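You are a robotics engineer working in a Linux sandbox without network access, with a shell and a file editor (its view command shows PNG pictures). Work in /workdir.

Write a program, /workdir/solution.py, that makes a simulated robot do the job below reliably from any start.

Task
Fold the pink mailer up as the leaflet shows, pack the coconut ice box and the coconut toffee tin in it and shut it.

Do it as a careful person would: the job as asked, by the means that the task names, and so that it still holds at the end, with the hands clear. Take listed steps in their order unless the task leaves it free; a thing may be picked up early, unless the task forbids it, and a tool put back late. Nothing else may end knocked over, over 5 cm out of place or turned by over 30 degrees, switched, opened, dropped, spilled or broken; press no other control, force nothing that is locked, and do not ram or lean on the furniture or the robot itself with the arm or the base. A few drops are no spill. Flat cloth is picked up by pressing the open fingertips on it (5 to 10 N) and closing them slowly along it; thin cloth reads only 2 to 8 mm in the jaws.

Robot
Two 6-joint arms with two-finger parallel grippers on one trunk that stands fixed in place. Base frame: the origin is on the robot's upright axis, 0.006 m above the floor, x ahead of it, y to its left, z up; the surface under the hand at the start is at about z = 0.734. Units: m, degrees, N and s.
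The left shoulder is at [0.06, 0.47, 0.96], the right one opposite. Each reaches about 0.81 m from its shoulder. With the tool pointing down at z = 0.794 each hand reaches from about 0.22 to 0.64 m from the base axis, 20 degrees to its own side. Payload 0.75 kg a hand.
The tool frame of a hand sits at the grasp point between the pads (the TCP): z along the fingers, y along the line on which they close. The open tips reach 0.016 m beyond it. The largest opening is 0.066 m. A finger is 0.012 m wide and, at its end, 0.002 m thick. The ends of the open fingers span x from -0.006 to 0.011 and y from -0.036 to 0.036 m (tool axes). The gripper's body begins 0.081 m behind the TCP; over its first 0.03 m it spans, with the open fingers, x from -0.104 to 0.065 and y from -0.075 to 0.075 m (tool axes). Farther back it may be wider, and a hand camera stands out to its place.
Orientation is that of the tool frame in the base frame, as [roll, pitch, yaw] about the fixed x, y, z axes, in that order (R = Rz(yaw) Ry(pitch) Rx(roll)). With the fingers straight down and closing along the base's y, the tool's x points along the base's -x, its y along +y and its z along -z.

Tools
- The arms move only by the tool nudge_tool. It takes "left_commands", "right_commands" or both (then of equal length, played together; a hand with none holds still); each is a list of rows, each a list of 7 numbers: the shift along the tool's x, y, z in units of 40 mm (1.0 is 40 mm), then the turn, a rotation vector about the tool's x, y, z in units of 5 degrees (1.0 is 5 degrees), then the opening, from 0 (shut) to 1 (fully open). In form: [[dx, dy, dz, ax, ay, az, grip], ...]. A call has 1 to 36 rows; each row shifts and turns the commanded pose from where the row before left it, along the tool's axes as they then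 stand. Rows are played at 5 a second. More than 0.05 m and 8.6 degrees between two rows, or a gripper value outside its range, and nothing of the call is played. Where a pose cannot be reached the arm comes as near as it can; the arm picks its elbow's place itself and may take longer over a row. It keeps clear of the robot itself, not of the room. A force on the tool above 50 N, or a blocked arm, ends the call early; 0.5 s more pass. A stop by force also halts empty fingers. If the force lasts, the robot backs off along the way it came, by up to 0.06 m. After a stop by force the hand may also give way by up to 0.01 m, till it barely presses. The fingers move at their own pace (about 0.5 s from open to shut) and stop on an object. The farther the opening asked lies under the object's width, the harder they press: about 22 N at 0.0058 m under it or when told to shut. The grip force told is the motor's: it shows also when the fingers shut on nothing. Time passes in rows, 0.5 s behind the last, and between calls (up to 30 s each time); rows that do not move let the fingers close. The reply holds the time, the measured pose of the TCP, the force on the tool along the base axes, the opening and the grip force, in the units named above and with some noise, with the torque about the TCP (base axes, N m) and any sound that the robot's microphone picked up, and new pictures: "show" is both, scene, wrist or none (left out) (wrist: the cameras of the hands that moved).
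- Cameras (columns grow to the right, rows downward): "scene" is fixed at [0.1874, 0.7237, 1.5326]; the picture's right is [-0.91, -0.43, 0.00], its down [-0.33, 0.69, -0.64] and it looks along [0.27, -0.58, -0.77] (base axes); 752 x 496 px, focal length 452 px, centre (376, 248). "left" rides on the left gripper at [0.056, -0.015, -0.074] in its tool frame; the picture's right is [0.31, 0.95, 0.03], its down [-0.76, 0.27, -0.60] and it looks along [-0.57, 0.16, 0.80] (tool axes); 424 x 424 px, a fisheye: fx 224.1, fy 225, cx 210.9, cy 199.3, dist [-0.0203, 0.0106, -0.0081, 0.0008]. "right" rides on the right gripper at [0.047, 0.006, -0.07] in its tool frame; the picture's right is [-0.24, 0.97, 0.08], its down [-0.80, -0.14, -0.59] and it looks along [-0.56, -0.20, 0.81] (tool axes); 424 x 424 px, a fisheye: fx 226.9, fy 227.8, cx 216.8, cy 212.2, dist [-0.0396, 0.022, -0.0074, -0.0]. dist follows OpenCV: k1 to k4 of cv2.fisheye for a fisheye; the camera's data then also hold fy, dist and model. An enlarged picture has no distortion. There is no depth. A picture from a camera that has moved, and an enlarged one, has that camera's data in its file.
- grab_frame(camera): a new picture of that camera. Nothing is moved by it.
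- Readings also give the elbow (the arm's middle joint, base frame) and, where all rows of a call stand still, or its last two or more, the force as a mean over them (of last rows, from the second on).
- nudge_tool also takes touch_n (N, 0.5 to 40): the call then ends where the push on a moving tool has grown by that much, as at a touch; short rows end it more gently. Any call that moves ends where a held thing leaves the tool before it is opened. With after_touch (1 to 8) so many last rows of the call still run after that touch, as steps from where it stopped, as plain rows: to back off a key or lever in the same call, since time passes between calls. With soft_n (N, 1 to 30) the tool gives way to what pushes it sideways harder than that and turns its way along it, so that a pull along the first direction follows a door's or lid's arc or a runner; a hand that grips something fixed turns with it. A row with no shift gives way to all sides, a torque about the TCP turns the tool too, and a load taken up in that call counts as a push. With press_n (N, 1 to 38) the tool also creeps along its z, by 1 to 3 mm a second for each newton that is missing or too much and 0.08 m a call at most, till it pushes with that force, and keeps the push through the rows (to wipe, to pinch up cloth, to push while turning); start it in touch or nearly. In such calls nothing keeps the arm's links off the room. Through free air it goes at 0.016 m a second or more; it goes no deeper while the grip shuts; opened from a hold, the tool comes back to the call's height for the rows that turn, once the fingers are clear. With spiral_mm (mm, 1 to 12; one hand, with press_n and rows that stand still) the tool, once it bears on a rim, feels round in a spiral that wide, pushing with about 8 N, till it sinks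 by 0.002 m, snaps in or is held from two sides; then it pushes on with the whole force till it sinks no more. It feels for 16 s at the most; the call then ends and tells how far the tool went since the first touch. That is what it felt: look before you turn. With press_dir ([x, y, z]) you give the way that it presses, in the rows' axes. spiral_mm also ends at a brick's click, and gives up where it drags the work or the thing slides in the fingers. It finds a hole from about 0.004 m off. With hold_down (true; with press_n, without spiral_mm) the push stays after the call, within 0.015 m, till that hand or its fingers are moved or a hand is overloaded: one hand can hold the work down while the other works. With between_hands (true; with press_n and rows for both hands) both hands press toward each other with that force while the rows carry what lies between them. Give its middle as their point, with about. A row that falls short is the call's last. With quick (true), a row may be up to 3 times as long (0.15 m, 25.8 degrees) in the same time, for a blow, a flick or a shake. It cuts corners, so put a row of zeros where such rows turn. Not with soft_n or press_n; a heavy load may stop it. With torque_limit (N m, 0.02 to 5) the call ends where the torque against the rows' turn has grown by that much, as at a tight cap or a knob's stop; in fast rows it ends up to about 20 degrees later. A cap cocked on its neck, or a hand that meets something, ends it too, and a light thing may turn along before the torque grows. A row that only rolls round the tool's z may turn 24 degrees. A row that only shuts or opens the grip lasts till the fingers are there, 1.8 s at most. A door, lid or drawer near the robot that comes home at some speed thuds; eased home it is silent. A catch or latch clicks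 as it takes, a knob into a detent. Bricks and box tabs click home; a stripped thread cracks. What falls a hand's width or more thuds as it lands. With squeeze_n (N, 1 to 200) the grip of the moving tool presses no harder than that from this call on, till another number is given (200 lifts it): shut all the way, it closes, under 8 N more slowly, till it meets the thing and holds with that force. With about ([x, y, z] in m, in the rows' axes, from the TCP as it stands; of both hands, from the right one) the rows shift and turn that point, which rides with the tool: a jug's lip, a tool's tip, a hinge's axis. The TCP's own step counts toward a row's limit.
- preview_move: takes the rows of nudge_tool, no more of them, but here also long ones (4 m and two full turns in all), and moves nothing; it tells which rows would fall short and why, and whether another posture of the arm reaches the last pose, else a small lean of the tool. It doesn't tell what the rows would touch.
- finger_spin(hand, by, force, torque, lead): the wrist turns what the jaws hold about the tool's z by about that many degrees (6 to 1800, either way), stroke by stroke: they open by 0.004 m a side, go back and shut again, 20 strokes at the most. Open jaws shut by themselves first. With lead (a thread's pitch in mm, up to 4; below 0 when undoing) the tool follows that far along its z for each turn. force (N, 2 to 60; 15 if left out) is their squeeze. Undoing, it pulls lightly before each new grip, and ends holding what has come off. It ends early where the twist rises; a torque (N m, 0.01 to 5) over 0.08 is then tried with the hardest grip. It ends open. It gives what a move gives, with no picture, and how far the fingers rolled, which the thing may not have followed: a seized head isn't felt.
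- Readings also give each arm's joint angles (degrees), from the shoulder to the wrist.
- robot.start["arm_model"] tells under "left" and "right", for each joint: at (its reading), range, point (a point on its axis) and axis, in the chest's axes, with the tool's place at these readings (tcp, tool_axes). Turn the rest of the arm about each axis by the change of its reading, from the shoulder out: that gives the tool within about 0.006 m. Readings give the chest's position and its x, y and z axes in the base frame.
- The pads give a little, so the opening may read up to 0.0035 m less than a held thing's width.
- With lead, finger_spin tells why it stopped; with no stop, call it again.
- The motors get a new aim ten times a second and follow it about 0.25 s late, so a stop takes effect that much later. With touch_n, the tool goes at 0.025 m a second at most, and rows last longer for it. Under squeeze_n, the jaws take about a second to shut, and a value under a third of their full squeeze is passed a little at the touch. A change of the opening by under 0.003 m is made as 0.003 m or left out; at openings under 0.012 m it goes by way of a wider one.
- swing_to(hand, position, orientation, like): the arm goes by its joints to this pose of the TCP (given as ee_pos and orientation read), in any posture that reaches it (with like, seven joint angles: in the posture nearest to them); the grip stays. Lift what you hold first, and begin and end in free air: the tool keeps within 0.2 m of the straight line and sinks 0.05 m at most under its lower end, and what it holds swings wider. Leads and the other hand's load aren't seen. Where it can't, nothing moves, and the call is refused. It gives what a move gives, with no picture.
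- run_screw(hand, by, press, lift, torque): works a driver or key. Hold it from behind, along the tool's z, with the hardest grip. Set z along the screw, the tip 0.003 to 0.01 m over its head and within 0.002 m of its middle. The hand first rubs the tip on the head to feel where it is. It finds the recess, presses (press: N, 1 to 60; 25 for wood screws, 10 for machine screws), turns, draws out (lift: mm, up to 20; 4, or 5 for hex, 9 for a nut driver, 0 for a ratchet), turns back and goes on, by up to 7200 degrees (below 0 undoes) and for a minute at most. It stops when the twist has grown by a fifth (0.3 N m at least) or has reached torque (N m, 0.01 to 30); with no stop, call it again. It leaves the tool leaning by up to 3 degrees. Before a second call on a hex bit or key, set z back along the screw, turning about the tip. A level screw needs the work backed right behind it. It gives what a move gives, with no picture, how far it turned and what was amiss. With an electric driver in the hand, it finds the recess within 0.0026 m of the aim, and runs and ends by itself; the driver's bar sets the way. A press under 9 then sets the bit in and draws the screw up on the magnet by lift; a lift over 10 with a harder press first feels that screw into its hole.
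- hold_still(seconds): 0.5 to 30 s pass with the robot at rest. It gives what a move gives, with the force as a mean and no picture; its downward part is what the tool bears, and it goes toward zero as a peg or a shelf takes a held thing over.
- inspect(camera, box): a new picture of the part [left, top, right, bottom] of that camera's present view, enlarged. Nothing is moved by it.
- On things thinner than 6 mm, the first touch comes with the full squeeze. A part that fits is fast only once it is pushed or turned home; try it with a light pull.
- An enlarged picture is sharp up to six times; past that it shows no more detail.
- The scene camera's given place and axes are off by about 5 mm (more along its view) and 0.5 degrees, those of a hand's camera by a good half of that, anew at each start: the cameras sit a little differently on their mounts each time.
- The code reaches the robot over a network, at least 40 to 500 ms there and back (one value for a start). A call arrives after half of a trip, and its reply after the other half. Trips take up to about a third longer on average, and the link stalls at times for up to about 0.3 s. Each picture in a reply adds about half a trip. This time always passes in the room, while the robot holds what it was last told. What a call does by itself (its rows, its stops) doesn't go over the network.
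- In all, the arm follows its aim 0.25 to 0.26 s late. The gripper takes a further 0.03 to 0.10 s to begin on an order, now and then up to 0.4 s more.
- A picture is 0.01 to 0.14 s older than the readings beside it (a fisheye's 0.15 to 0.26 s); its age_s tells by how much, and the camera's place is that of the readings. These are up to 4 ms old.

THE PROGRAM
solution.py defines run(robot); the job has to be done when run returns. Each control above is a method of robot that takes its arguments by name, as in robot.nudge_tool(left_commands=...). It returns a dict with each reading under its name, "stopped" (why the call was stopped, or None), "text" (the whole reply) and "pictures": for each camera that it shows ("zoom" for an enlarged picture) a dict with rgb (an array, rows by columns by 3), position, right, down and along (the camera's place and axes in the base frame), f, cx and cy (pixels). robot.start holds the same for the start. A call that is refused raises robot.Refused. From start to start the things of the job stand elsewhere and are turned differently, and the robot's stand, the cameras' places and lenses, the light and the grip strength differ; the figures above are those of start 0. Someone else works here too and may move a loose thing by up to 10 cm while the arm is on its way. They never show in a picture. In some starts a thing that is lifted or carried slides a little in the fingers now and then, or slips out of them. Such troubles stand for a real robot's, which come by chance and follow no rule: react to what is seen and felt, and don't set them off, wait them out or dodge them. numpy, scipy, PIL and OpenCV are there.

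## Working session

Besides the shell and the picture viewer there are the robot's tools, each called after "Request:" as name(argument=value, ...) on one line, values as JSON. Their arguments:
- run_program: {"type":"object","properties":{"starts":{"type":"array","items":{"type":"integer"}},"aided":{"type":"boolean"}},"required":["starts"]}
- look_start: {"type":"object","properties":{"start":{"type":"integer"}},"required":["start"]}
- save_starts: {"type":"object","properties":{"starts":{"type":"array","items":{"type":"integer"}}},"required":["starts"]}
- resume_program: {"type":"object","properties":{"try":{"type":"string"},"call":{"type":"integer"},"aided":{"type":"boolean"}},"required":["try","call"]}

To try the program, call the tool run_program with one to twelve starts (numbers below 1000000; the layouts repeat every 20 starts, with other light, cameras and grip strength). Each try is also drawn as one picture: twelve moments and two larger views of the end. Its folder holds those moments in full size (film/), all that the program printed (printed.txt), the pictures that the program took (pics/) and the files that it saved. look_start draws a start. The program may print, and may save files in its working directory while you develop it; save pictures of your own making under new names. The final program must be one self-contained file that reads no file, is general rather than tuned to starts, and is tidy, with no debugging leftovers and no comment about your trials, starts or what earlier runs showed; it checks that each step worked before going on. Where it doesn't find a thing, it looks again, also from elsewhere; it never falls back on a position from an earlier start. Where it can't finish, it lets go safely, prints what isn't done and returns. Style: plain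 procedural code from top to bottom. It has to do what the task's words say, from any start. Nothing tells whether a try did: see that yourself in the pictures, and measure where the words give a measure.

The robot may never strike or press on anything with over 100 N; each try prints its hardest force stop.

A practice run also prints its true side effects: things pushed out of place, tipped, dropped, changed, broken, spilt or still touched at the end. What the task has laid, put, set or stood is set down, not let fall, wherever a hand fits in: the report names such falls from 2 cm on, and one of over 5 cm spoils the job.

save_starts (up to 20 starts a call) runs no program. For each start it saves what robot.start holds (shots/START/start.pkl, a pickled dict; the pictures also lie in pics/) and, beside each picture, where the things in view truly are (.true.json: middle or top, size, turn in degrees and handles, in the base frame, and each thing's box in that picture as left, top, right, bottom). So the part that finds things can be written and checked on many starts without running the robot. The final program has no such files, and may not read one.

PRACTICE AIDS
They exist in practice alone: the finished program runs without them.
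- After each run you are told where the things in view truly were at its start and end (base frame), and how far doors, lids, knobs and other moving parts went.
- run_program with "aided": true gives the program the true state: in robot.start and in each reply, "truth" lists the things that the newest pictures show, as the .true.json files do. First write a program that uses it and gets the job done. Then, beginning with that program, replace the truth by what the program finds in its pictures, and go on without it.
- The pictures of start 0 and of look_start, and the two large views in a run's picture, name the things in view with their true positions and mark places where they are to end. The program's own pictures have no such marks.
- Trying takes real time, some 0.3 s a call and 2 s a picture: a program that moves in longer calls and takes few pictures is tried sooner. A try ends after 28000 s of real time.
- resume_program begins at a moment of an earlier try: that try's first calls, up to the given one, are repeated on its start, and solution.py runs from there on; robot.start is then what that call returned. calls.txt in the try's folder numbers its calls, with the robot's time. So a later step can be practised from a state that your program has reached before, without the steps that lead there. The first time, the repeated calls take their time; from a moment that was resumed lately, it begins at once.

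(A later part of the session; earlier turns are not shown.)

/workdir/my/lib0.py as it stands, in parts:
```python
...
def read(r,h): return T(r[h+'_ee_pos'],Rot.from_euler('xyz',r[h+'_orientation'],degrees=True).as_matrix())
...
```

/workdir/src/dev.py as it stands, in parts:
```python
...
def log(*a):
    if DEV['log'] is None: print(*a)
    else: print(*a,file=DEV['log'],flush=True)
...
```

View /workdir/my/a.png

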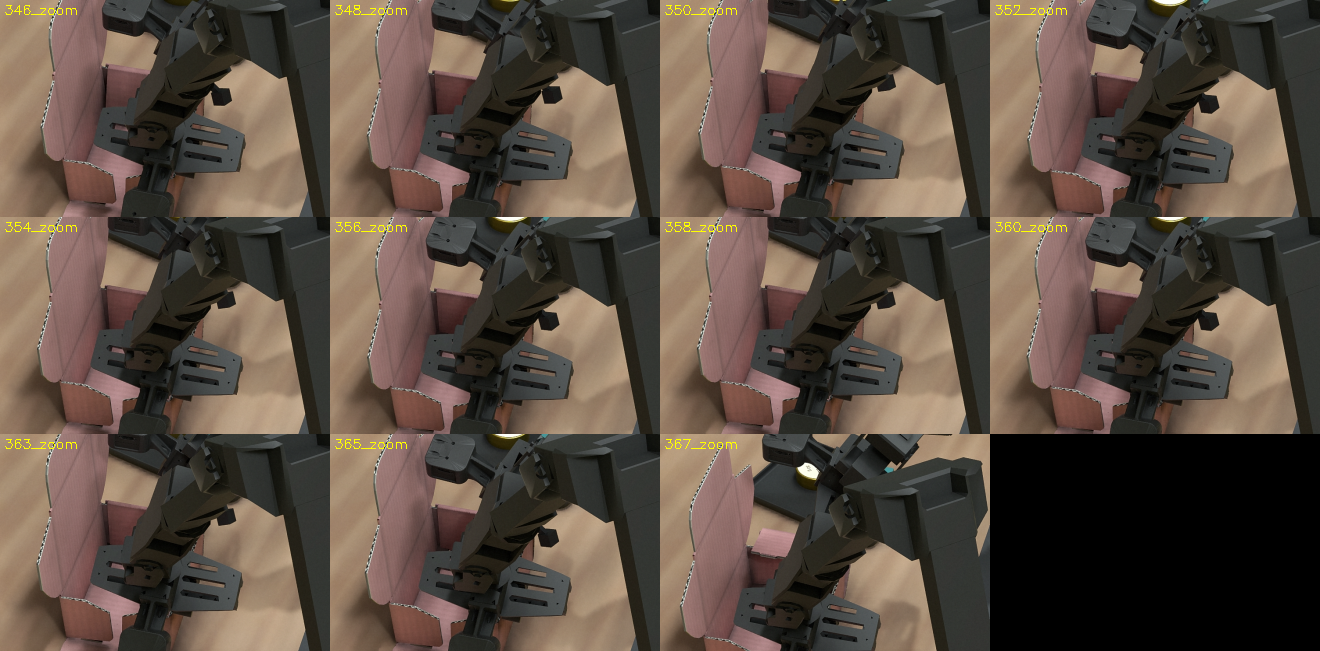

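```bash
cd /workdir; cat > R <<'E'
#!/usr/bin/env python3
# R patterns: per roll: back/front angle, top-strip angle after each move ('*' = click), slips of the ear lift in that start
import sys,glob,re
for d in sorted(sum([glob.glob('/workdir/runs/'+p) for p in sys.argv[1:]],[])):
    t=open(d+'/log.txt').read();out=[];tr={};side=None;lifts=len(re.findall(' lift_ear ',t))//5
    for l in t.split('\n'):
        m=re.match(r'\d+ \d+s (\w+) (\w)',l)
        if m and m.group(1) in('bend_side','regain_side'):
            if side is None: out.append('|'+m.group(2))
            side=m.group(2).upper();first=True
        elif m and m.group(1) in('go_and_open','withdraw'): side=None
        if l.startswith('      T'):
            tr.update(re.findall(r'(\w+)=(-?\d+)',l))
            if side:
                if not first: out.append(tr.get(side+'T','?')+(f"(b{tr.get('back')})" if out[-1][0]=='|' else ''))
                first=False
        if side and 'click' in l: out.append('*')
    print(d[-11:].replace('start',''),lifts,' '.join(out)[:150])
E
chmod +x R; ./R '04[678]*' '05[124]*'
```

```text
046_20 2 |r 99(b86) 67 69 * 92 89 |l 99(b88) 69 75 * 94 91
046_22 3 |r 99(b86) 70 73 * 80 80 |l 98(b88) 69 68 * 80 81
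046_24 2 |r 99(b88) 70 70 69 72 * 82 82 |l 98(b89) 69 69 * 83 82
046_31 3 |r 99(b86) 68 69 * 87 84 |l 99(b88) 67 70 * 86 84
047_25 3 |r 99(b86) 69 66 * 80 80 |l 99(b88) 69 71 * 81 81
047_27 2 |r 98(b86) 69 75 * 81 81 |l 99(b88) 69 69 * 81 81
047_28 3 |r 98(b86) 69 68 * 80 80 |l 99(b88) 69 72 * 81 81
047_29 4 |r 99(b86) 69 69 * 80 80 |l 98(b88) 69 69 * 80 80
047_30 2 |r 99(b88) 70 69 70 72 73 74 76 76 77 77 |l 98(b88) 69 72 74 78 * 80 80
047_32 4 |r 96(b85) 69 69 79 80 * 80 80 |l 99(b88) 71 71 * 80 80
048_33 3 |r 99(b86) 69 67 * 80 80 |l 99(b88) 70 70 * 80 80
048_35 3 |r 98(b86) 70 68 * 80 80 |l 99(b88) 70 69 * 80 80
048_36 2 |r 99(b86) 66 73 * 94 89 |l 99(b88) 65 71 * 94 92
048_37 2 |r 99(b88) 68 75 * 93 91 |l 99(b88) 68 73 * 90 88
048_38 2 |r 99(b86) 69 67 * 82 82 |l 98(b88) 69 73 * 82 82
048_39 2 |r 99(b86) 67 65 * 85 84 |l 99(b88) 63 70 * 89 86
051_40 3 |r 99(b86) 68 72 * 86 85 |l 99(b88) 68 71 * 82 82
051_41 2 |r 99(b87) 69 74 * 94 93 |l 98(b88) 69 77 * 94 92
051_42 2 |r 99(b86) 68 64 * 84 83 |l 99(b89) 66 70 * 90 89
051_43 3 |r 99(b86) 70 69 * 80 80 |l 99(b88) 69 71 * 81 81
051_44 2 |r 90(b84) 69 71 69 70 * 80 80 |l 98(b88) 69 72 * 81 81
051_46 4 |r 99(b86) 70 65 * 80 80 |l 99(b88) 69 71 * 80 80
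052_45 2 |r 99(b87) 69 71 75 * 90 89 |l 99(b88) 68 70 78 * 92 91
052_47 2 |r 99(b86) 68 72 72 * 94 92 |l 99(b88) 66 71 * 94 93
052_48 2 
052_49 2 |r 99(b86) 66 71 69 * 94 90 |l 98(b88) 62 70 * 94 91
052_50 2 |r 99(b86) 68 64 * 85 84 |l 99(b88) 68 71 * 91 89
052_51 2 |r 99(b86) 69 70 70 * 94 93 |l 99(b88) 63 71 * 94 91
054_52 2 |r 98(b87) 69 70 74 * 90 89 |l 99(b88) 69 70 * 83 83
054_53 2 |r 99(b86) 64 68 * 89 86 |l 99(b88) 66 70 * 92 89
054_54 2 |r 96(b86) 97 69 70 72 * 81 81 |l 99(b88) 69 70 71 * 80 80
054_55 2 |r 99(b87) 99 68 74 * 94 93 |l 98(b88) 65 71 * 88 87
054_66 2 |r 94(b85) 69 70 70 * 82 81 |l 99(b88) 69 72 * 81 82
054_68 4 |r 90(b84) 69 68 69 71 71 70 71 68 69 49 |r 55(b85) 64 65 65 65 66 66 66 65 66 37 |r 38(b88) 39 17 39 17 36 18 34 18 35 35 34
```

```bash
cd /workdir && wc -l src/*.py
```

```text
   92 src/10_geometry.py
  188 src/20_arms.py
   72 src/30_mailer.py
  227 src/40_vision.py
  166 src/50_moves.py
  139 src/55_look.py
  290 src/60_fold.py
  109 src/65_pack.py
   84 src/70_shut.py
  265 src/80_job.py
   97 src/dev.py
    1 src/x1.py
 1730 total
```

```bash
cd /workdir && cat src/60_fold.py
```

```text
# ---------------------------------------------------------------- moving the mailer

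# Where the mailer is brought for each part of the job, so that the arms reach it well: x, y, turn and least x.
FOR_BACK_WALL = (350, 110, -3, 295)
FOR_FRONT_WALL = (425, 100, -19, 395)
FOR_LEFT_EARS = (392, 70, 2, 372)
FOR_RIGHT_EARS = (385, 70, 4, 362)
FOR_SIDES = (385, 60, 3, 350)
FOR_PACKING = (345, 52, 5, 325)
FOR_SHUTTING = (390, 80, 5, 360)


def mailer_at(x, y, turn):
    return level_pose((x, y, world['mailer'][2, 3], turn))


def outside(name, points):
    """How far points are outside the rectangle round a thing, seen from above."""
    frame = inv(level_pose((*world[name]['top'], world[name]['turn'])))
    return (np.abs(apply(frame, points)) - apply(frame, world[name]['outline']).max(0))[..., :2].max(-1)


def free_place(x, y, turn, least_x):
    """The pose nearest to this one that the mailer can slide to without meeting the tray."""
    rim = folded(world['folds'])[:, 0]
    rim, options = rim[rim[:, 2] < 30], []
    for dx in np.linspace(0, least_x - x, 4):
        for dy in range(0, 137, 8):
            goal = mailer_at(x + dx, y + dy, turn)
            way = [blend(world['mailer'], goal, share) for share in (0.4, 0.7, 1)]
            space = min(outside('tray', apply(m, rim)).min() for m in way)
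            options.append((np.hypot(2 * dx, dy) + 30 * max(6 - space, 0), goal))
    return min(options, key=lambda option: option[0])[1]


def route_to(goal, waypoint, parts=4):
    """The way of a hand that holds the mailer at this waypoint and slides it to the goal."""
    return [(inv(world['mailer']) @ blend(world['mailer'], goal, k / parts) @ waypoint[0], waypoint[1])
            for k in range(1, parts + 1)]


def workable_place(place, hand, waypoints):
    """A free place, as much farther from the robot as it takes for a hand to follow these waypoints there."""
    x, y, turn, least_x = place
    goals = [free_place(x + more, y, turn, least_x + more) for more in (0, 8, 16, 24, 32)]
    return min(goals, key=lambda goal: max(best_posture(hand, [route_to(goal, w)[-1] for w in waypoints])[1], 2))


def carry(goal, *hands):
    parts = int(distance_to(goal) / 8) + 1
    play({hand: [line_path(hand, [waypoint], 40)[-1] for waypoint in route_to(goal, here(hand), parts)]
          for hand in hands})
    world['mailer'] = goal


def slot_grip(way, tilt, aside=0.0, gap=58.0, z=0.0):
    """A corner of each fingertip in one of the floor's two left slots."""
    return at((0, 77.3 - 4 * way + aside, 2.2 + z), lean(90 * way, tilt, 180), gap)


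def shift_blank(goal, aside):
    options = [(way, tilt) for tilt in (35, 42) for way in (1, -1)]
    way, tilt = min(options, key=lambda option: round(best_posture(
        'left', [slot_grip(*option, z=50), slot_grip(*option), *route_to(goal, slot_grip(*option))])[1]))
    grip = slot_grip(way, tilt, aside)
    approach('left', shifted(grip, z=50), grip, *route_to(goal, grip))
    move('left', shifted(grip, z=12))
    move('left', shifted(grip, z=1), step=3)
    rows = pressing('left', (0, 0, -3), grip[1], 2)
    play({'left': rows + [(rows[-1][0], gap) for gap in (52, 46, 40, 29, 29)]})
    move('left', shifted(opened(grip, 29), z=6), step=2)
    if arms['left']['width'] > 32:
        carry(goal, 'left')
    move('left', shifted(opened(grip, 50), z=6), shifted(opened(grip, 50), z=6), shifted(grip, z=50))


# ---------------------------------------------------------------- folding

def pin(z):
    turn = max(5 - heading(world['mailer']), 0)
    return at((0, -140, BOARD + z), lean(turn - 90, 33, turn + 180), 56)


def pin_blank():
    """The right hand presses the right outer wall on the table."""
    approach('right', shifted(pin(90), v=-40), pin(0))
    move('right', pin(16), step=25)
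    move('right', pin(0), step=4)
    play({'right': pressing('right', (0, 0, -9), 56)})


def unpin_blank():
    move('right', pin(2), pin(20), step=6)
    move('right', opened(shifted(pin(90), v=-80), JAW), step=25)


def ear_edge(end, angle, depth):
    point = on('left back ear', (82 * ENDS[end], 132.5 - depth, 0), {'left back ear': angle})
    return at(point, lean(90, 15, 90), JAW, 1)


def ear_grip(end, wall, ear, gap=0.0, v=106):
    flat = at((86, v, BOARD / 2), lean(64, 90, 64), gap)
    return ended(end, carried(flat, 'left back ear', {'back': wall, 'left back ear': ear}))


def lift_ear(end, depth):
    """A fingertip feels for the table, presses on the ear's cut edge and drags it upright."""
    start = ear_edge(end, 0, -7)
    approach('left', shifted(start, v=50, z=80), start, ear_edge(end, 90, 0))
    move('left', shifted(start, z=12), step=25)
    move('left', shifted(start, z=-4), step=3)
    table = missed('left', start)[2]
    move('left', shifted(start, z=table + 0.8), shifted(ear_edge(end, 0, depth), z=table + 0.8), step=3)
    move('left', *[ear_edge(end, angle, depth - angle / 30) for angle in range(10, 91, 10)], step=4)
    move('left', ear_edge(end, 70, -10), ear_edge(end, 45, -25), ear_edge(end, 45, -70), step=20)


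def wall_flip(end):
    return [ear_grip(end, wall, np.interp(wall, (0, 40, 90, 125, 152), (55, 40, 0, -18, -41)))
            for wall in range(0, 161, 10)]


def grip_ear(end, wall, ear, *then):
    before = ear_grip(end, wall, ear, 44, 150)
    approach('left', shifted(before, v=50, z=50), before, *then)
    move('left', before, ear_grip(end, wall, ear, 44), ear_grip(end, wall, ear))
    check(arms['left']['width'] > 1, 'the ear is not in the jaws')


def raise_wall(end, wall, ear):
    """Take the wall by its ear and fold it far enough over for it to spring back upright."""
    over = wall_flip(end)
    rest = over[int(max(wall + 5, 0) // 10):]
    grip_ear(end, wall, ear + 5, *rest[::3])
    move('left', *rest, step=6)
    wait(12)
    move('left', *over[:8:-1], step=6)
    check(arms['left']['width'] > 1, 'the ear slipped out of the jaws')


def release_ear(end):
    out = ear_grip(end, 90, 0, 30, 170)
    move('left', ear_grip(end, 90, 0, 30), out, opened(shifted(out, v=20, z=60), JAW), step=20)


def wall_grip(side, gap=0.0, back=0.0):
    axes = lean(90, 30, 180)
    return sided(side, at((-56.5, 38, 45) - back * axes[:, 2], axes, gap))


def grip_front_wall(side):
    approach(side, shifted(wall_grip(side, 50, 90), v=40 * SIDES[side]), wall_grip(side))
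    move(side, wall_grip(side, 50, 35), step=25)
    move(side, wall_grip(side, 50), wall_grip(side), step=10)


def release_front_wall(side):
    move(side, wall_grip(side, 30), wall_grip(side, 30, 40), shifted(wall_grip(side, JAW, 90), v=60 * SIDES[side]),
         step=25)


def ear_push(side, end, angle):
    """One fingertip on the outside of a standing ear; at the front the other finger backs the wall."""
    ear = 'left ' + end + ' ear'
    if end == 'back':
        u = np.interp(angle, (-10, 70, 168), (85, 99, 86))      # rising, it keeps the ear's corner off the floor
        return sided(side, at(on(ear, (u, 118, -3), {end: 88, ear: angle}), lean(110, 57, -70)))
    point = on(ear, (-83, 120, 0), {end: 90, ear: angle})
    behind = np.interp(angle, (100, 135), (73, 58.5))
    return sided(side, at(point, lean(90, 55, 0), max(behind + point[0], 0), 1))


def ear_sweep(side, end):
    """The way of a hand that comes round behind an ear and folds it far over."""
    sweep = [ear_push(side, end, angle) for angle in np.linspace(-30, 168 if end == 'back' else 160, 12)]
    start = shifted(sweep[0], u=28 if end == 'back' else -16)
    return [shifted(start, v=70 * SIDES[side], z=30), start, *sweep]


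def fold_ear(side, end):
    beside, start, *sweep = ear_sweep(side, end)
    approach(side, beside, *sweep[::4])
    move(side, start, step=25)
    move(side, *sweep, step=7)
    wait(5)
    short = norm(missed(side, sweep[-1]))
    move(side, *sweep[:7:-1], shifted(sweep[8], u=8 * ENDS[end], v=70 * SIDES[side], z=50), step=12)
    check(short < 14, 'the ear jammed')


def square_back_wall(side):
    """Folding its ears leans the back wall outward; a push behind the lid's wing stands it up again."""
    push, out = sided(side, at((72, 105, 120), lean(110, 57, -70))), 50 * SIDES[side]
    behind = shifted(push, u=88, z=-12)
    approach(side, shifted(push, u=-30, v=out), shifted(behind, v=out), behind, push)
    move(side, shifted(behind, v=out), behind, step=25)
    move(side, push, push, push, push, step=8)
    move(side, shifted(push, u=12), shifted(push, u=12, v=out), shifted(push, u=-50, v=1.4 * out), step=20)


def tilted(side, waypoint, angle):
    """A waypoint taken along as this side of the mailer is tipped up."""
    s = SIDES[side]
    return pose((0, -214 * s, 0), rot((s, 0, 0), angle)) @ pose((0, 214 * s, 0)) @ waypoint[0], waypoint[1]


def side_axes(outward, forward):
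    return rot((0, -1, 0), forward) @ lean(90, outward, 90)


def side_edge(side, angle):
    edge = on('left inner', (0, 214.3, 0), {'left outer': angle})
    return sided(side, at(edge + (0, 1, -np.interp(angle, (65, 90), (26, 19))), side_axes(24, 0)))


def side_push(side, roll, radius, outward, forward):
    """One fingertip on the inner wall, the other finger behind the outer wall."""
    top = min(0.8 * roll, 90)
    point = on('left inner', (0, 153.3 + radius, 0), {'left outer': 90, 'left top': top, 'left inner': roll - top})
    across, up = 86.5 - point[1], 65 - point[2]
    gap = across / cos(outward) if outward > 0 else across * cos(outward) - min(up, 25) * sin(outward)
    return sided(side, at(point, side_axes(outward, forward), gap, -1))


def side_roll(side):
    return [side_push(side, *key) for key in ((115, 50, 10, 22), (135, 54, 0, 26), (148, 57, -8, 26),
                                              (157, 57, -11, 26))]


def side_pinch(side, v, z, outward, gap=0.0):
    return sided(side, at((0, v, z), side_axes(outward, 26), gap))


def raise_side(side, goal):
    """The other hand tips the mailer, so that a finger gets under the walls; they are to be rolled at `goal`."""
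    other, s = OTHER[side], SIDES[side]
    rise = [side_edge(side, angle) for angle in (40, 52, 65, 78, 90)]
    later = [route_to(goal, waypoint)[-1] for waypoint in (rise[-1], *side_roll(side))]
    approach(side, shifted(rise[0], v=60 * s, z=30), *rise, *later)
    move(other, tilted(side, wall_grip(other), 11), step=6)
    move(side, shifted(rise[0], v=35 * s, z=-14), shifted(rise[0], v=22 * s, z=-14))
    play({other: line_path(other, [wall_grip(other)], 3.4), side: line_path(side, rise[:1], 2.6)})
    move(side, *rise[1:], step=8)


def bend_side(side):
    """Push the upright inner wall over until it lies level."""
    move(side, side_push(side, 30, 44, 22, 6), opened(side_push(side, 60, 46, 19, 12), JAW),
         opened(side_push(side, 90, 47, 16, 18), JAW), step=6)


def regain_side(side):
    """Gather a side that has sprung half open: one finger stands it upright, then the other comes down on it."""
    upright = sided(side, at((0, 84, 52), side_axes(36, 14), 60, 1))
    behind = shifted(upright, v=66 * SIDES[side], z=-14)
    approach(side, shifted(behind, z=70), behind, upright, *side_roll(side))
    move(side, behind)
    move(side, upright, side_push(side, 95, 32, 20, 18), step=6)


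def roll_side(side):
    """Roll the inner wall over the ears and down, and draw its tabs into the floor's slots."""
    roll, clicks = side_roll(side), world['clicks']
    move(side, opened(roll[0], 62), *roll[1:], step=4)
    for _ in range(4):
        high = np.clip(missed(side, roll[3])[2], 0, 9)
        home = side_pinch(side, 82, 16 + high, -11)
        move(side, shifted(roll[3], z=high), home, step=4)
        if arms[side]['width'] < 15:
            break
        move(side, roll[3], roll[2], roll[2], roll[3], step=4)      # the tabs stick on the floor: hold it deeper
    wring = [side_pinch(side, *key) for key in ((80.5, 22, 0), (83, 19, -10), (87.5, 15, -18))]
    for _ in range(4):
        if world['clicks'] > clicks or not 6 < arms[side]['width'] < 25:
            break
        move(side, opened(here(side), arms[side]['width'] + 5), opened(wring[0], 15), wring[0], wring[0])
        move(side, *wring[1:], wring[2])            # the turning jaws draw the inner wall down
    out = opened(home, 35)
    move(side, opened(home, 22), out, shifted(out, u=-25, v=-8 * SIDES[side], z=80), step=12)


def seat_side(side):
    top = sided(side, at((0, 78, 67), lean(180, 22, 0)))
    move(side, shifted(top, u=-25, v=20 * SIDES[side], z=35), shifted(top, z=10))
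    move(side, top, step=3)
    play({side: pressing(side, (0, 0, -29), 0, 6)})
    move(side, top, shifted(top, z=20), shifted(top, u=-30, v=100 * SIDES[side], z=60))
```

```bash
cd /workdir && cat src/80_job.py src/30_mailer.py
```

```text
# ---------------------------------------------------------------- holding the mailer

def let_go(hand):
    hold, arms[hand]['hold'] = arms[hand]['hold'], None
    if hold == 'blank':
        unpin_blank()
    elif hold == 'front wall':
        release_front_wall(hand)
    elif hold == 'side wall':
        unpin_box(hand)


def hold_blank(*loose):
    """The right hand holds the mailer down; gives the folds as the left camera then sees them."""
    before = world['mailer']
    if not arms['right']['hold']:
        pin_blank()
        arms['right']['hold'] = 'blank'
    folds = look('left', *loose)
    check(distance_to(before) < 22, 'the mailer has moved')
    return folds


def hold_front_wall(side):
    other = OTHER[side]
    if arms[side]['hold'] != 'front wall':
        if arms[other]['hold'] == 'front wall':
            let_go(other)
        look(side)
        grip_front_wall(side)
        arms[side]['hold'] = 'front wall'
        let_go(other)
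    check(1 < arms[side]['width'] < 4.5, 'the front wall is not in the jaws')


def slide_to(side, place, *work):
    """Slide the mailer by its front wall to where the next work (hand, waypoints) can be done, and keep hold."""
    hold_front_wall(side)
    goal = workable_place(place, *work) if work else free_place(*place)
    if distance_to(goal) > 8:
        carry(goal, side)
        hold_front_wall(side)


# ---------------------------------------------------------------- the steps of the job

def find_tray():
    locate('tray')
    park('right')


def lay_out_blank():
    look('left')
    x, y, turn, least_x = FOR_BACK_WALL
    farthest = world.setdefault('free up to', apply(world['mailer'], RIM)[..., 0].max())    # the leaflet is beyond
    goal = free_place(np.clip(farthest - 310, least_x + 3, x), y, turn, least_x)
    for aside in (0, -2, 2, 0, -3.5, 3.5):
        if distance_to(goal) < 25:
            return
        shift_blank(goal, aside)
        look('left')
    check(distance_to(goal) < 25, 'the flat mailer does not come along')


def stand_wall(end):
    ear = 'left ' + end + ' ear'
    for attempt in range(6):
        folds = look('left', end, ear)
        world['folds'].update({name: folds[name] * (abs(folds[name]) > 8) for name in (end, ear)})
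        if folds[end] > 58:
            world['folds'].update({end: 88, ear: 0})
            return
        if not arms['right']['hold']:
            if not any(world['folds'].values()):
                lay_out_blank()
            folds = hold_blank(end, ear)
        if folds[end] + folds[ear] < 28:
            lift_ear(end, 8 + attempt)
            world['folds'][ear] = 42
        else:
            raise_wall(end, world['folds'][end], folds[ear])
            world['folds'].update({end: 88, ear: 0})
            release_ear(end)
    raise RuntimeError(f'the {end} wall does not stand')


def make_room_in_front():
    """Draw the mailer away from the robot by the back wall's ear."""
    x, y, turn, least_x = FOR_FRONT_WALL
    let_go('right')
    for attempt in range(4):
        folds = look('left', 'left back ear')
        if best_posture('left', wall_flip('front')[::3])[1] < 8:
            return
        goal, grip = free_place(x, y, turn - 4 * attempt, least_x), ear_grip('back', 90, 0)
        grip_ear('back', folds['back'], folds['left back ear'], *route_to(goal, grip))
        move('left', grip)
        carry(goal, 'left')
        release_ear('back')
    raise RuntimeError('the mailer does not come along')


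def turn_in_ear(side, end):
    ear = side + ' ' + end + ' ear'
    if side == 'right':
        slide_to('left', FOR_RIGHT_EARS, side, ear_sweep(side, 'front')[:3])
        look('right', ear)
    else:
        if not arms['right']['hold'] or end == 'front':
            slide_to('left', FOR_LEFT_EARS, side, ear_sweep(side, 'front')[:3])
            let_go('left')
            look('left')
        hold_blank()
    fold_ear(side, end)
    world['folds'][ear] = 92
    check(look(side, ear)[ear] > 58, f'the {ear} sprang back')


def straighten_back_wall():
    hold_front_wall('left')
    square_back_wall('right')
    check(look('right')['back'] > 78, 'the back wall leans outward')


def lock_side(side):
    panels = outer, top, inner = [side + ' ' + name for name in ('outer', 'top', 'inner')]
    for _ in range(4):
        hold_front_wall(OTHER[side])
        folds = look(side, *panels)
        if folds[outer] > 78:
            return
        if folds[top] + folds[inner] < 55:
            world['folds'].update(zip(panels, (84, 9, 7)))
            goal = free_place(*FOR_SIDES)
            raise_side(side, goal)
            if distance_to(goal) > 25:
                carry(goal, *HANDS)
                glance(side)
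            bend_side(side)
        else:
            regain_side(side)
        world['folds'].update(zip(panels, (90, 85, 95)))
        roll_side(side)
    raise RuntimeError(f'the {side} wall springs open')


def press_side_home(side):
    hold_front_wall(OTHER[side])
    seat_side(side)
    check(look(side, side + ' outer')[side + ' outer'] > 82, f'the {side} wall sprang open')


def stand_by_tray():
    slide_to('right', FOR_PACKING, 'right', [at((2, v, 12), side_axes(-v / 3, 28)) for v in (30, -30)])
    let_go('right')
    park('left')


def is_packed(name):
    return np.all(np.abs(apply(inv(world['mailer']), world[name]['outline'])[:, :2]) < (59, 78))


def pack(name):
    look('right')
    park('right')
    for thing in ('tray', *SWEETS[SWEETS.index(name):][::-1]):
        locate(thing)
    if not is_packed(name):
        move_sweet(name)
        look('right')
        locate(name)
    check(is_packed(name), f'the {name} is not in the mailer')


def bend_tuck():
    slide_to('left', FOR_SHUTTING)
    if look('right', 'tuck')['tuck'] < 40:
        crease_tuck('right')
    world['folds']['tuck'] = 58
    check(look('right', 'tuck')['tuck'] > 40, 'the tuck flap sprang back')


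def turn_in_wing(side):
    wing = side + ' wing'
    hold_front_wall(OTHER[side])
    look(side, wing)
    fold_wing(side)
    world['folds'][wing] = 90
    check(look(side, wing, view=FROM_FRONT)[wing] > 68, f'the {wing} sprang back')


def shut_mailer():
    let_go('right')
    look('right', 'lid', 'tuck')
    pin_box('right')
    arms['right']['hold'] = 'side wall'
    lid = look('left', 'lid', 'tuck', view=FROM_SIDE if 'lid' in world['folds'] else FROM_ABOVE)['lid']
    world['folds']['lid'] = 40
    shut_lid('left', np.clip(lid, 0, 50) * (lid > 10))
    world['folds'].update(lid=90, tuck=90)
    let_go('right')
    check(any(look(hand, 'lid', 'tuck', view=FROM_SIDE)['lid'] > 75 for hand in ('right', 'left')),
          'the lid sprang open')


STEPS = (('find the mailer', calibrate),
         ('find the tray', find_tray),
         ('stand the back wall up', stand_wall, 'back'),
         ('make room for the front wall', make_room_in_front),
         ('stand the front wall up', stand_wall, 'front'),
         ('fold the left front ear in', turn_in_ear, 'left', 'front'),
         ('fold the left back ear in', turn_in_ear, 'left', 'back'),
         ('fold the right front ear in', turn_in_ear, 'right', 'front'),
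         ('fold the right back ear in', turn_in_ear, 'right', 'back'),
         ('straighten the back wall', straighten_back_wall),
         ('fold the right walls', lock_side, 'right'),
         ('press the right walls home', press_side_home, 'right'),
         ('fold the left walls', lock_side, 'left'),
         ('press the left walls home', press_side_home, 'left'),
         ('set the mailer ready for packing', stand_by_tray),
         ('pack the coconut ice box', pack, 'ice box'),
         ('pack the coconut toffee tin', pack, 'toffee tin'),
         ('fold the tuck flap', bend_tuck),
         ('fold the right wing in', turn_in_wing, 'right'),
         ('fold the left wing in', turn_in_wing, 'left'),
         ('shut the lid', shut_mailer))


def carry_out(title, step, *arguments):
    """Do a step; after a mishap both hands let go and it is begun anew. Tells whether it got done."""
    for _ in range(4):
        try:
            step(*arguments)
            return True
        except (RuntimeError, world['robot'].Refused) as trouble:
            print(f'Trouble at "{title}": {trouble}.')
            for hand in sorted(HANDS, key=lambda hand: arms[hand]['hold'] is not None):
                withdraw(hand)
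    return False


def start_up(robot):
    world.update(robot=robot, folds={}, clicks=0)
    for hand in HANDS:
        arms[hand] = make_arm(robot.start, hand)
        arms[hand]['camera'] = inv(read_pose(robot.start, hand)) @ told_camera(robot.start['pictures'][hand])
    take_readings(robot.start)
    for hand in HANDS:
        swing(hand, PARK)


def run(robot):
    done = 0
    try:
        start_up(robot)
        while done < len(STEPS) and carry_out(*STEPS[done]):
            done += 1
        for hand in HANDS:
            park(hand)
    except (RuntimeError, robot.Refused) as trouble:
        print(f'Stopped: {trouble}.')
    if done < len(STEPS):
        print('Not done: ' + '; '.join(step[0] for step in STEPS[done:]) + '.')
    else:
        print('The mailer is folded, packed and shut.')
# ---------------------------------------------------------------- the mailer
# Its frame lies under the middle of its floor: u runs toward the lid, v to the left, z up.

BOARD = 3.0
ROUGH_TABLE = 738.0         # the table's height to within a centimetre or two; the cameras find it exactly
TRAY_RIM, TRAY_FLOOR, SWEET_HEIGHT = 12.0, 3.5, 19.0
SIDES = {'left': 1, 'right': -1}
OTHER = {'left': 'right', 'right': 'left'}
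ENDS = {'back': 1, 'front': -1}
SWEETS = ('ice box', 'toffee tin')


def mirrored(half):
    return half + [(u, -v) for u, v in half[::-1]]


def make_panels():
    """name: (parent, point on the crease, axis of the fold, clockwise outline on the flat blank)"""
    panels = {
        'floor': (None, (0, 0), (1, 0), mirrored([(-56.5, 83.3), (56.5, 83.3)])),
        'front': ('floor', (-56.5, 0), (0, 1),
                  mirrored([(-109.5, 2), (-112.5, 7.5), (-120, 11), (-120, 80), (-56.5, 80)])),
        'back': ('floor', (56.5, 0), (0, -1), mirrored([(56.5, 80), (119.7, 80)])),
        'lid': ('back', (119.7, 0), (0, -1), mirrored([(119.7, 72.5), (229.7, 72.5)])),
        'tuck': ('lid', (229.7, 0), (0, -1),
                 mirrored([(229.7, 67.5), (268, 67.5), (277, 64.5), (283.5, 58), (286.5, 49)]))}
    ear = [(59.5, 80), (59.5, 129), (64, 132.5), (102, 132.5), (116, 107), (118, 80)]
    inner = [(19, 214.3), (22, 217.7), (37.5, 217.7), (40.5, 214.3), (51.5, 214.3), (53.5, 153.3)]
    wing = [(121.5, 72.5), (127, 88), (137, 102), (151, 115), (168.5, 126.5), (203.5, 126.5), (222.5, 72.5)]
    for side, s in SIDES.items():
        for name, parent, crease, outline in (
                ('front ear', 'front', 80, [(-u, v) for u, v in ear[::-1]]),
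                ('back ear', 'back', 80, ear),
                ('outer', 'floor', 83.3,
                 [(-56.5, 83.3), (-57.8, 90), (-57.8, 146.5), (57.8, 146.5), (57.8, 90), (56.5, 83.3)]),
                ('top', side + ' outer', 146.5, [(-54, 146.5), (-54, 153.3), (54, 153.3), (54, 146.5)]),
                ('inner', side + ' top', 153.3, [(-u, v) for u, v in inner[::-1]] + inner),
                ('wing', 'lid', 72.5, wing)):
            panels[side + ' ' + name] = (parent, (0, s * crease), (s, 0), [(u, s * v) for u, v in outline][::s])
    return panels


PANELS = make_panels()


def panel_poses(folds):
    """For each panel, the pose that takes it from the flat blank to where these folds put it."""
    poses = {}
    for name, (parent, point, axis, _) in PANELS.items():
        r, pivot = rot((*axis, 0), folds.get(name, 0)), np.array([*point, BOARD / 2])
        poses[name] = poses.get(parent, np.eye(4)) @ pose(pivot - r @ pivot, r)
    return poses


def in_pieces(corners, step):
    """A closed outline as short pieces: (pieces, two ends, xyz)."""
    ends = np.vstack([np.linspace(a, b, int(norm(b - a) / step) + 1, endpoint=False)
                      for a, b in zip(np.array(corners), np.roll(corners, -1, 0))])
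    ends = np.c_[ends, np.zeros(len(ends))]
    return np.stack([ends, np.roll(ends, -1, 0)], 1)


RIMS = [in_pieces(panel[3], 6) for panel in PANELS.values()]
RIM, RIM_PANEL = np.vstack(RIMS), np.repeat(np.arange(len(RIMS)), [len(rim) for rim in RIMS])


def folded(folds, pieces=RIM, panels=RIM_PANEL):
    """Where these folds put pieces of the flat blank."""
    poses = np.array(list(panel_poses(folds).values()))[panels]
    return pieces @ poses[:, :3, :3].transpose(0, 2, 1) + poses[:, None, :3, 3]
```

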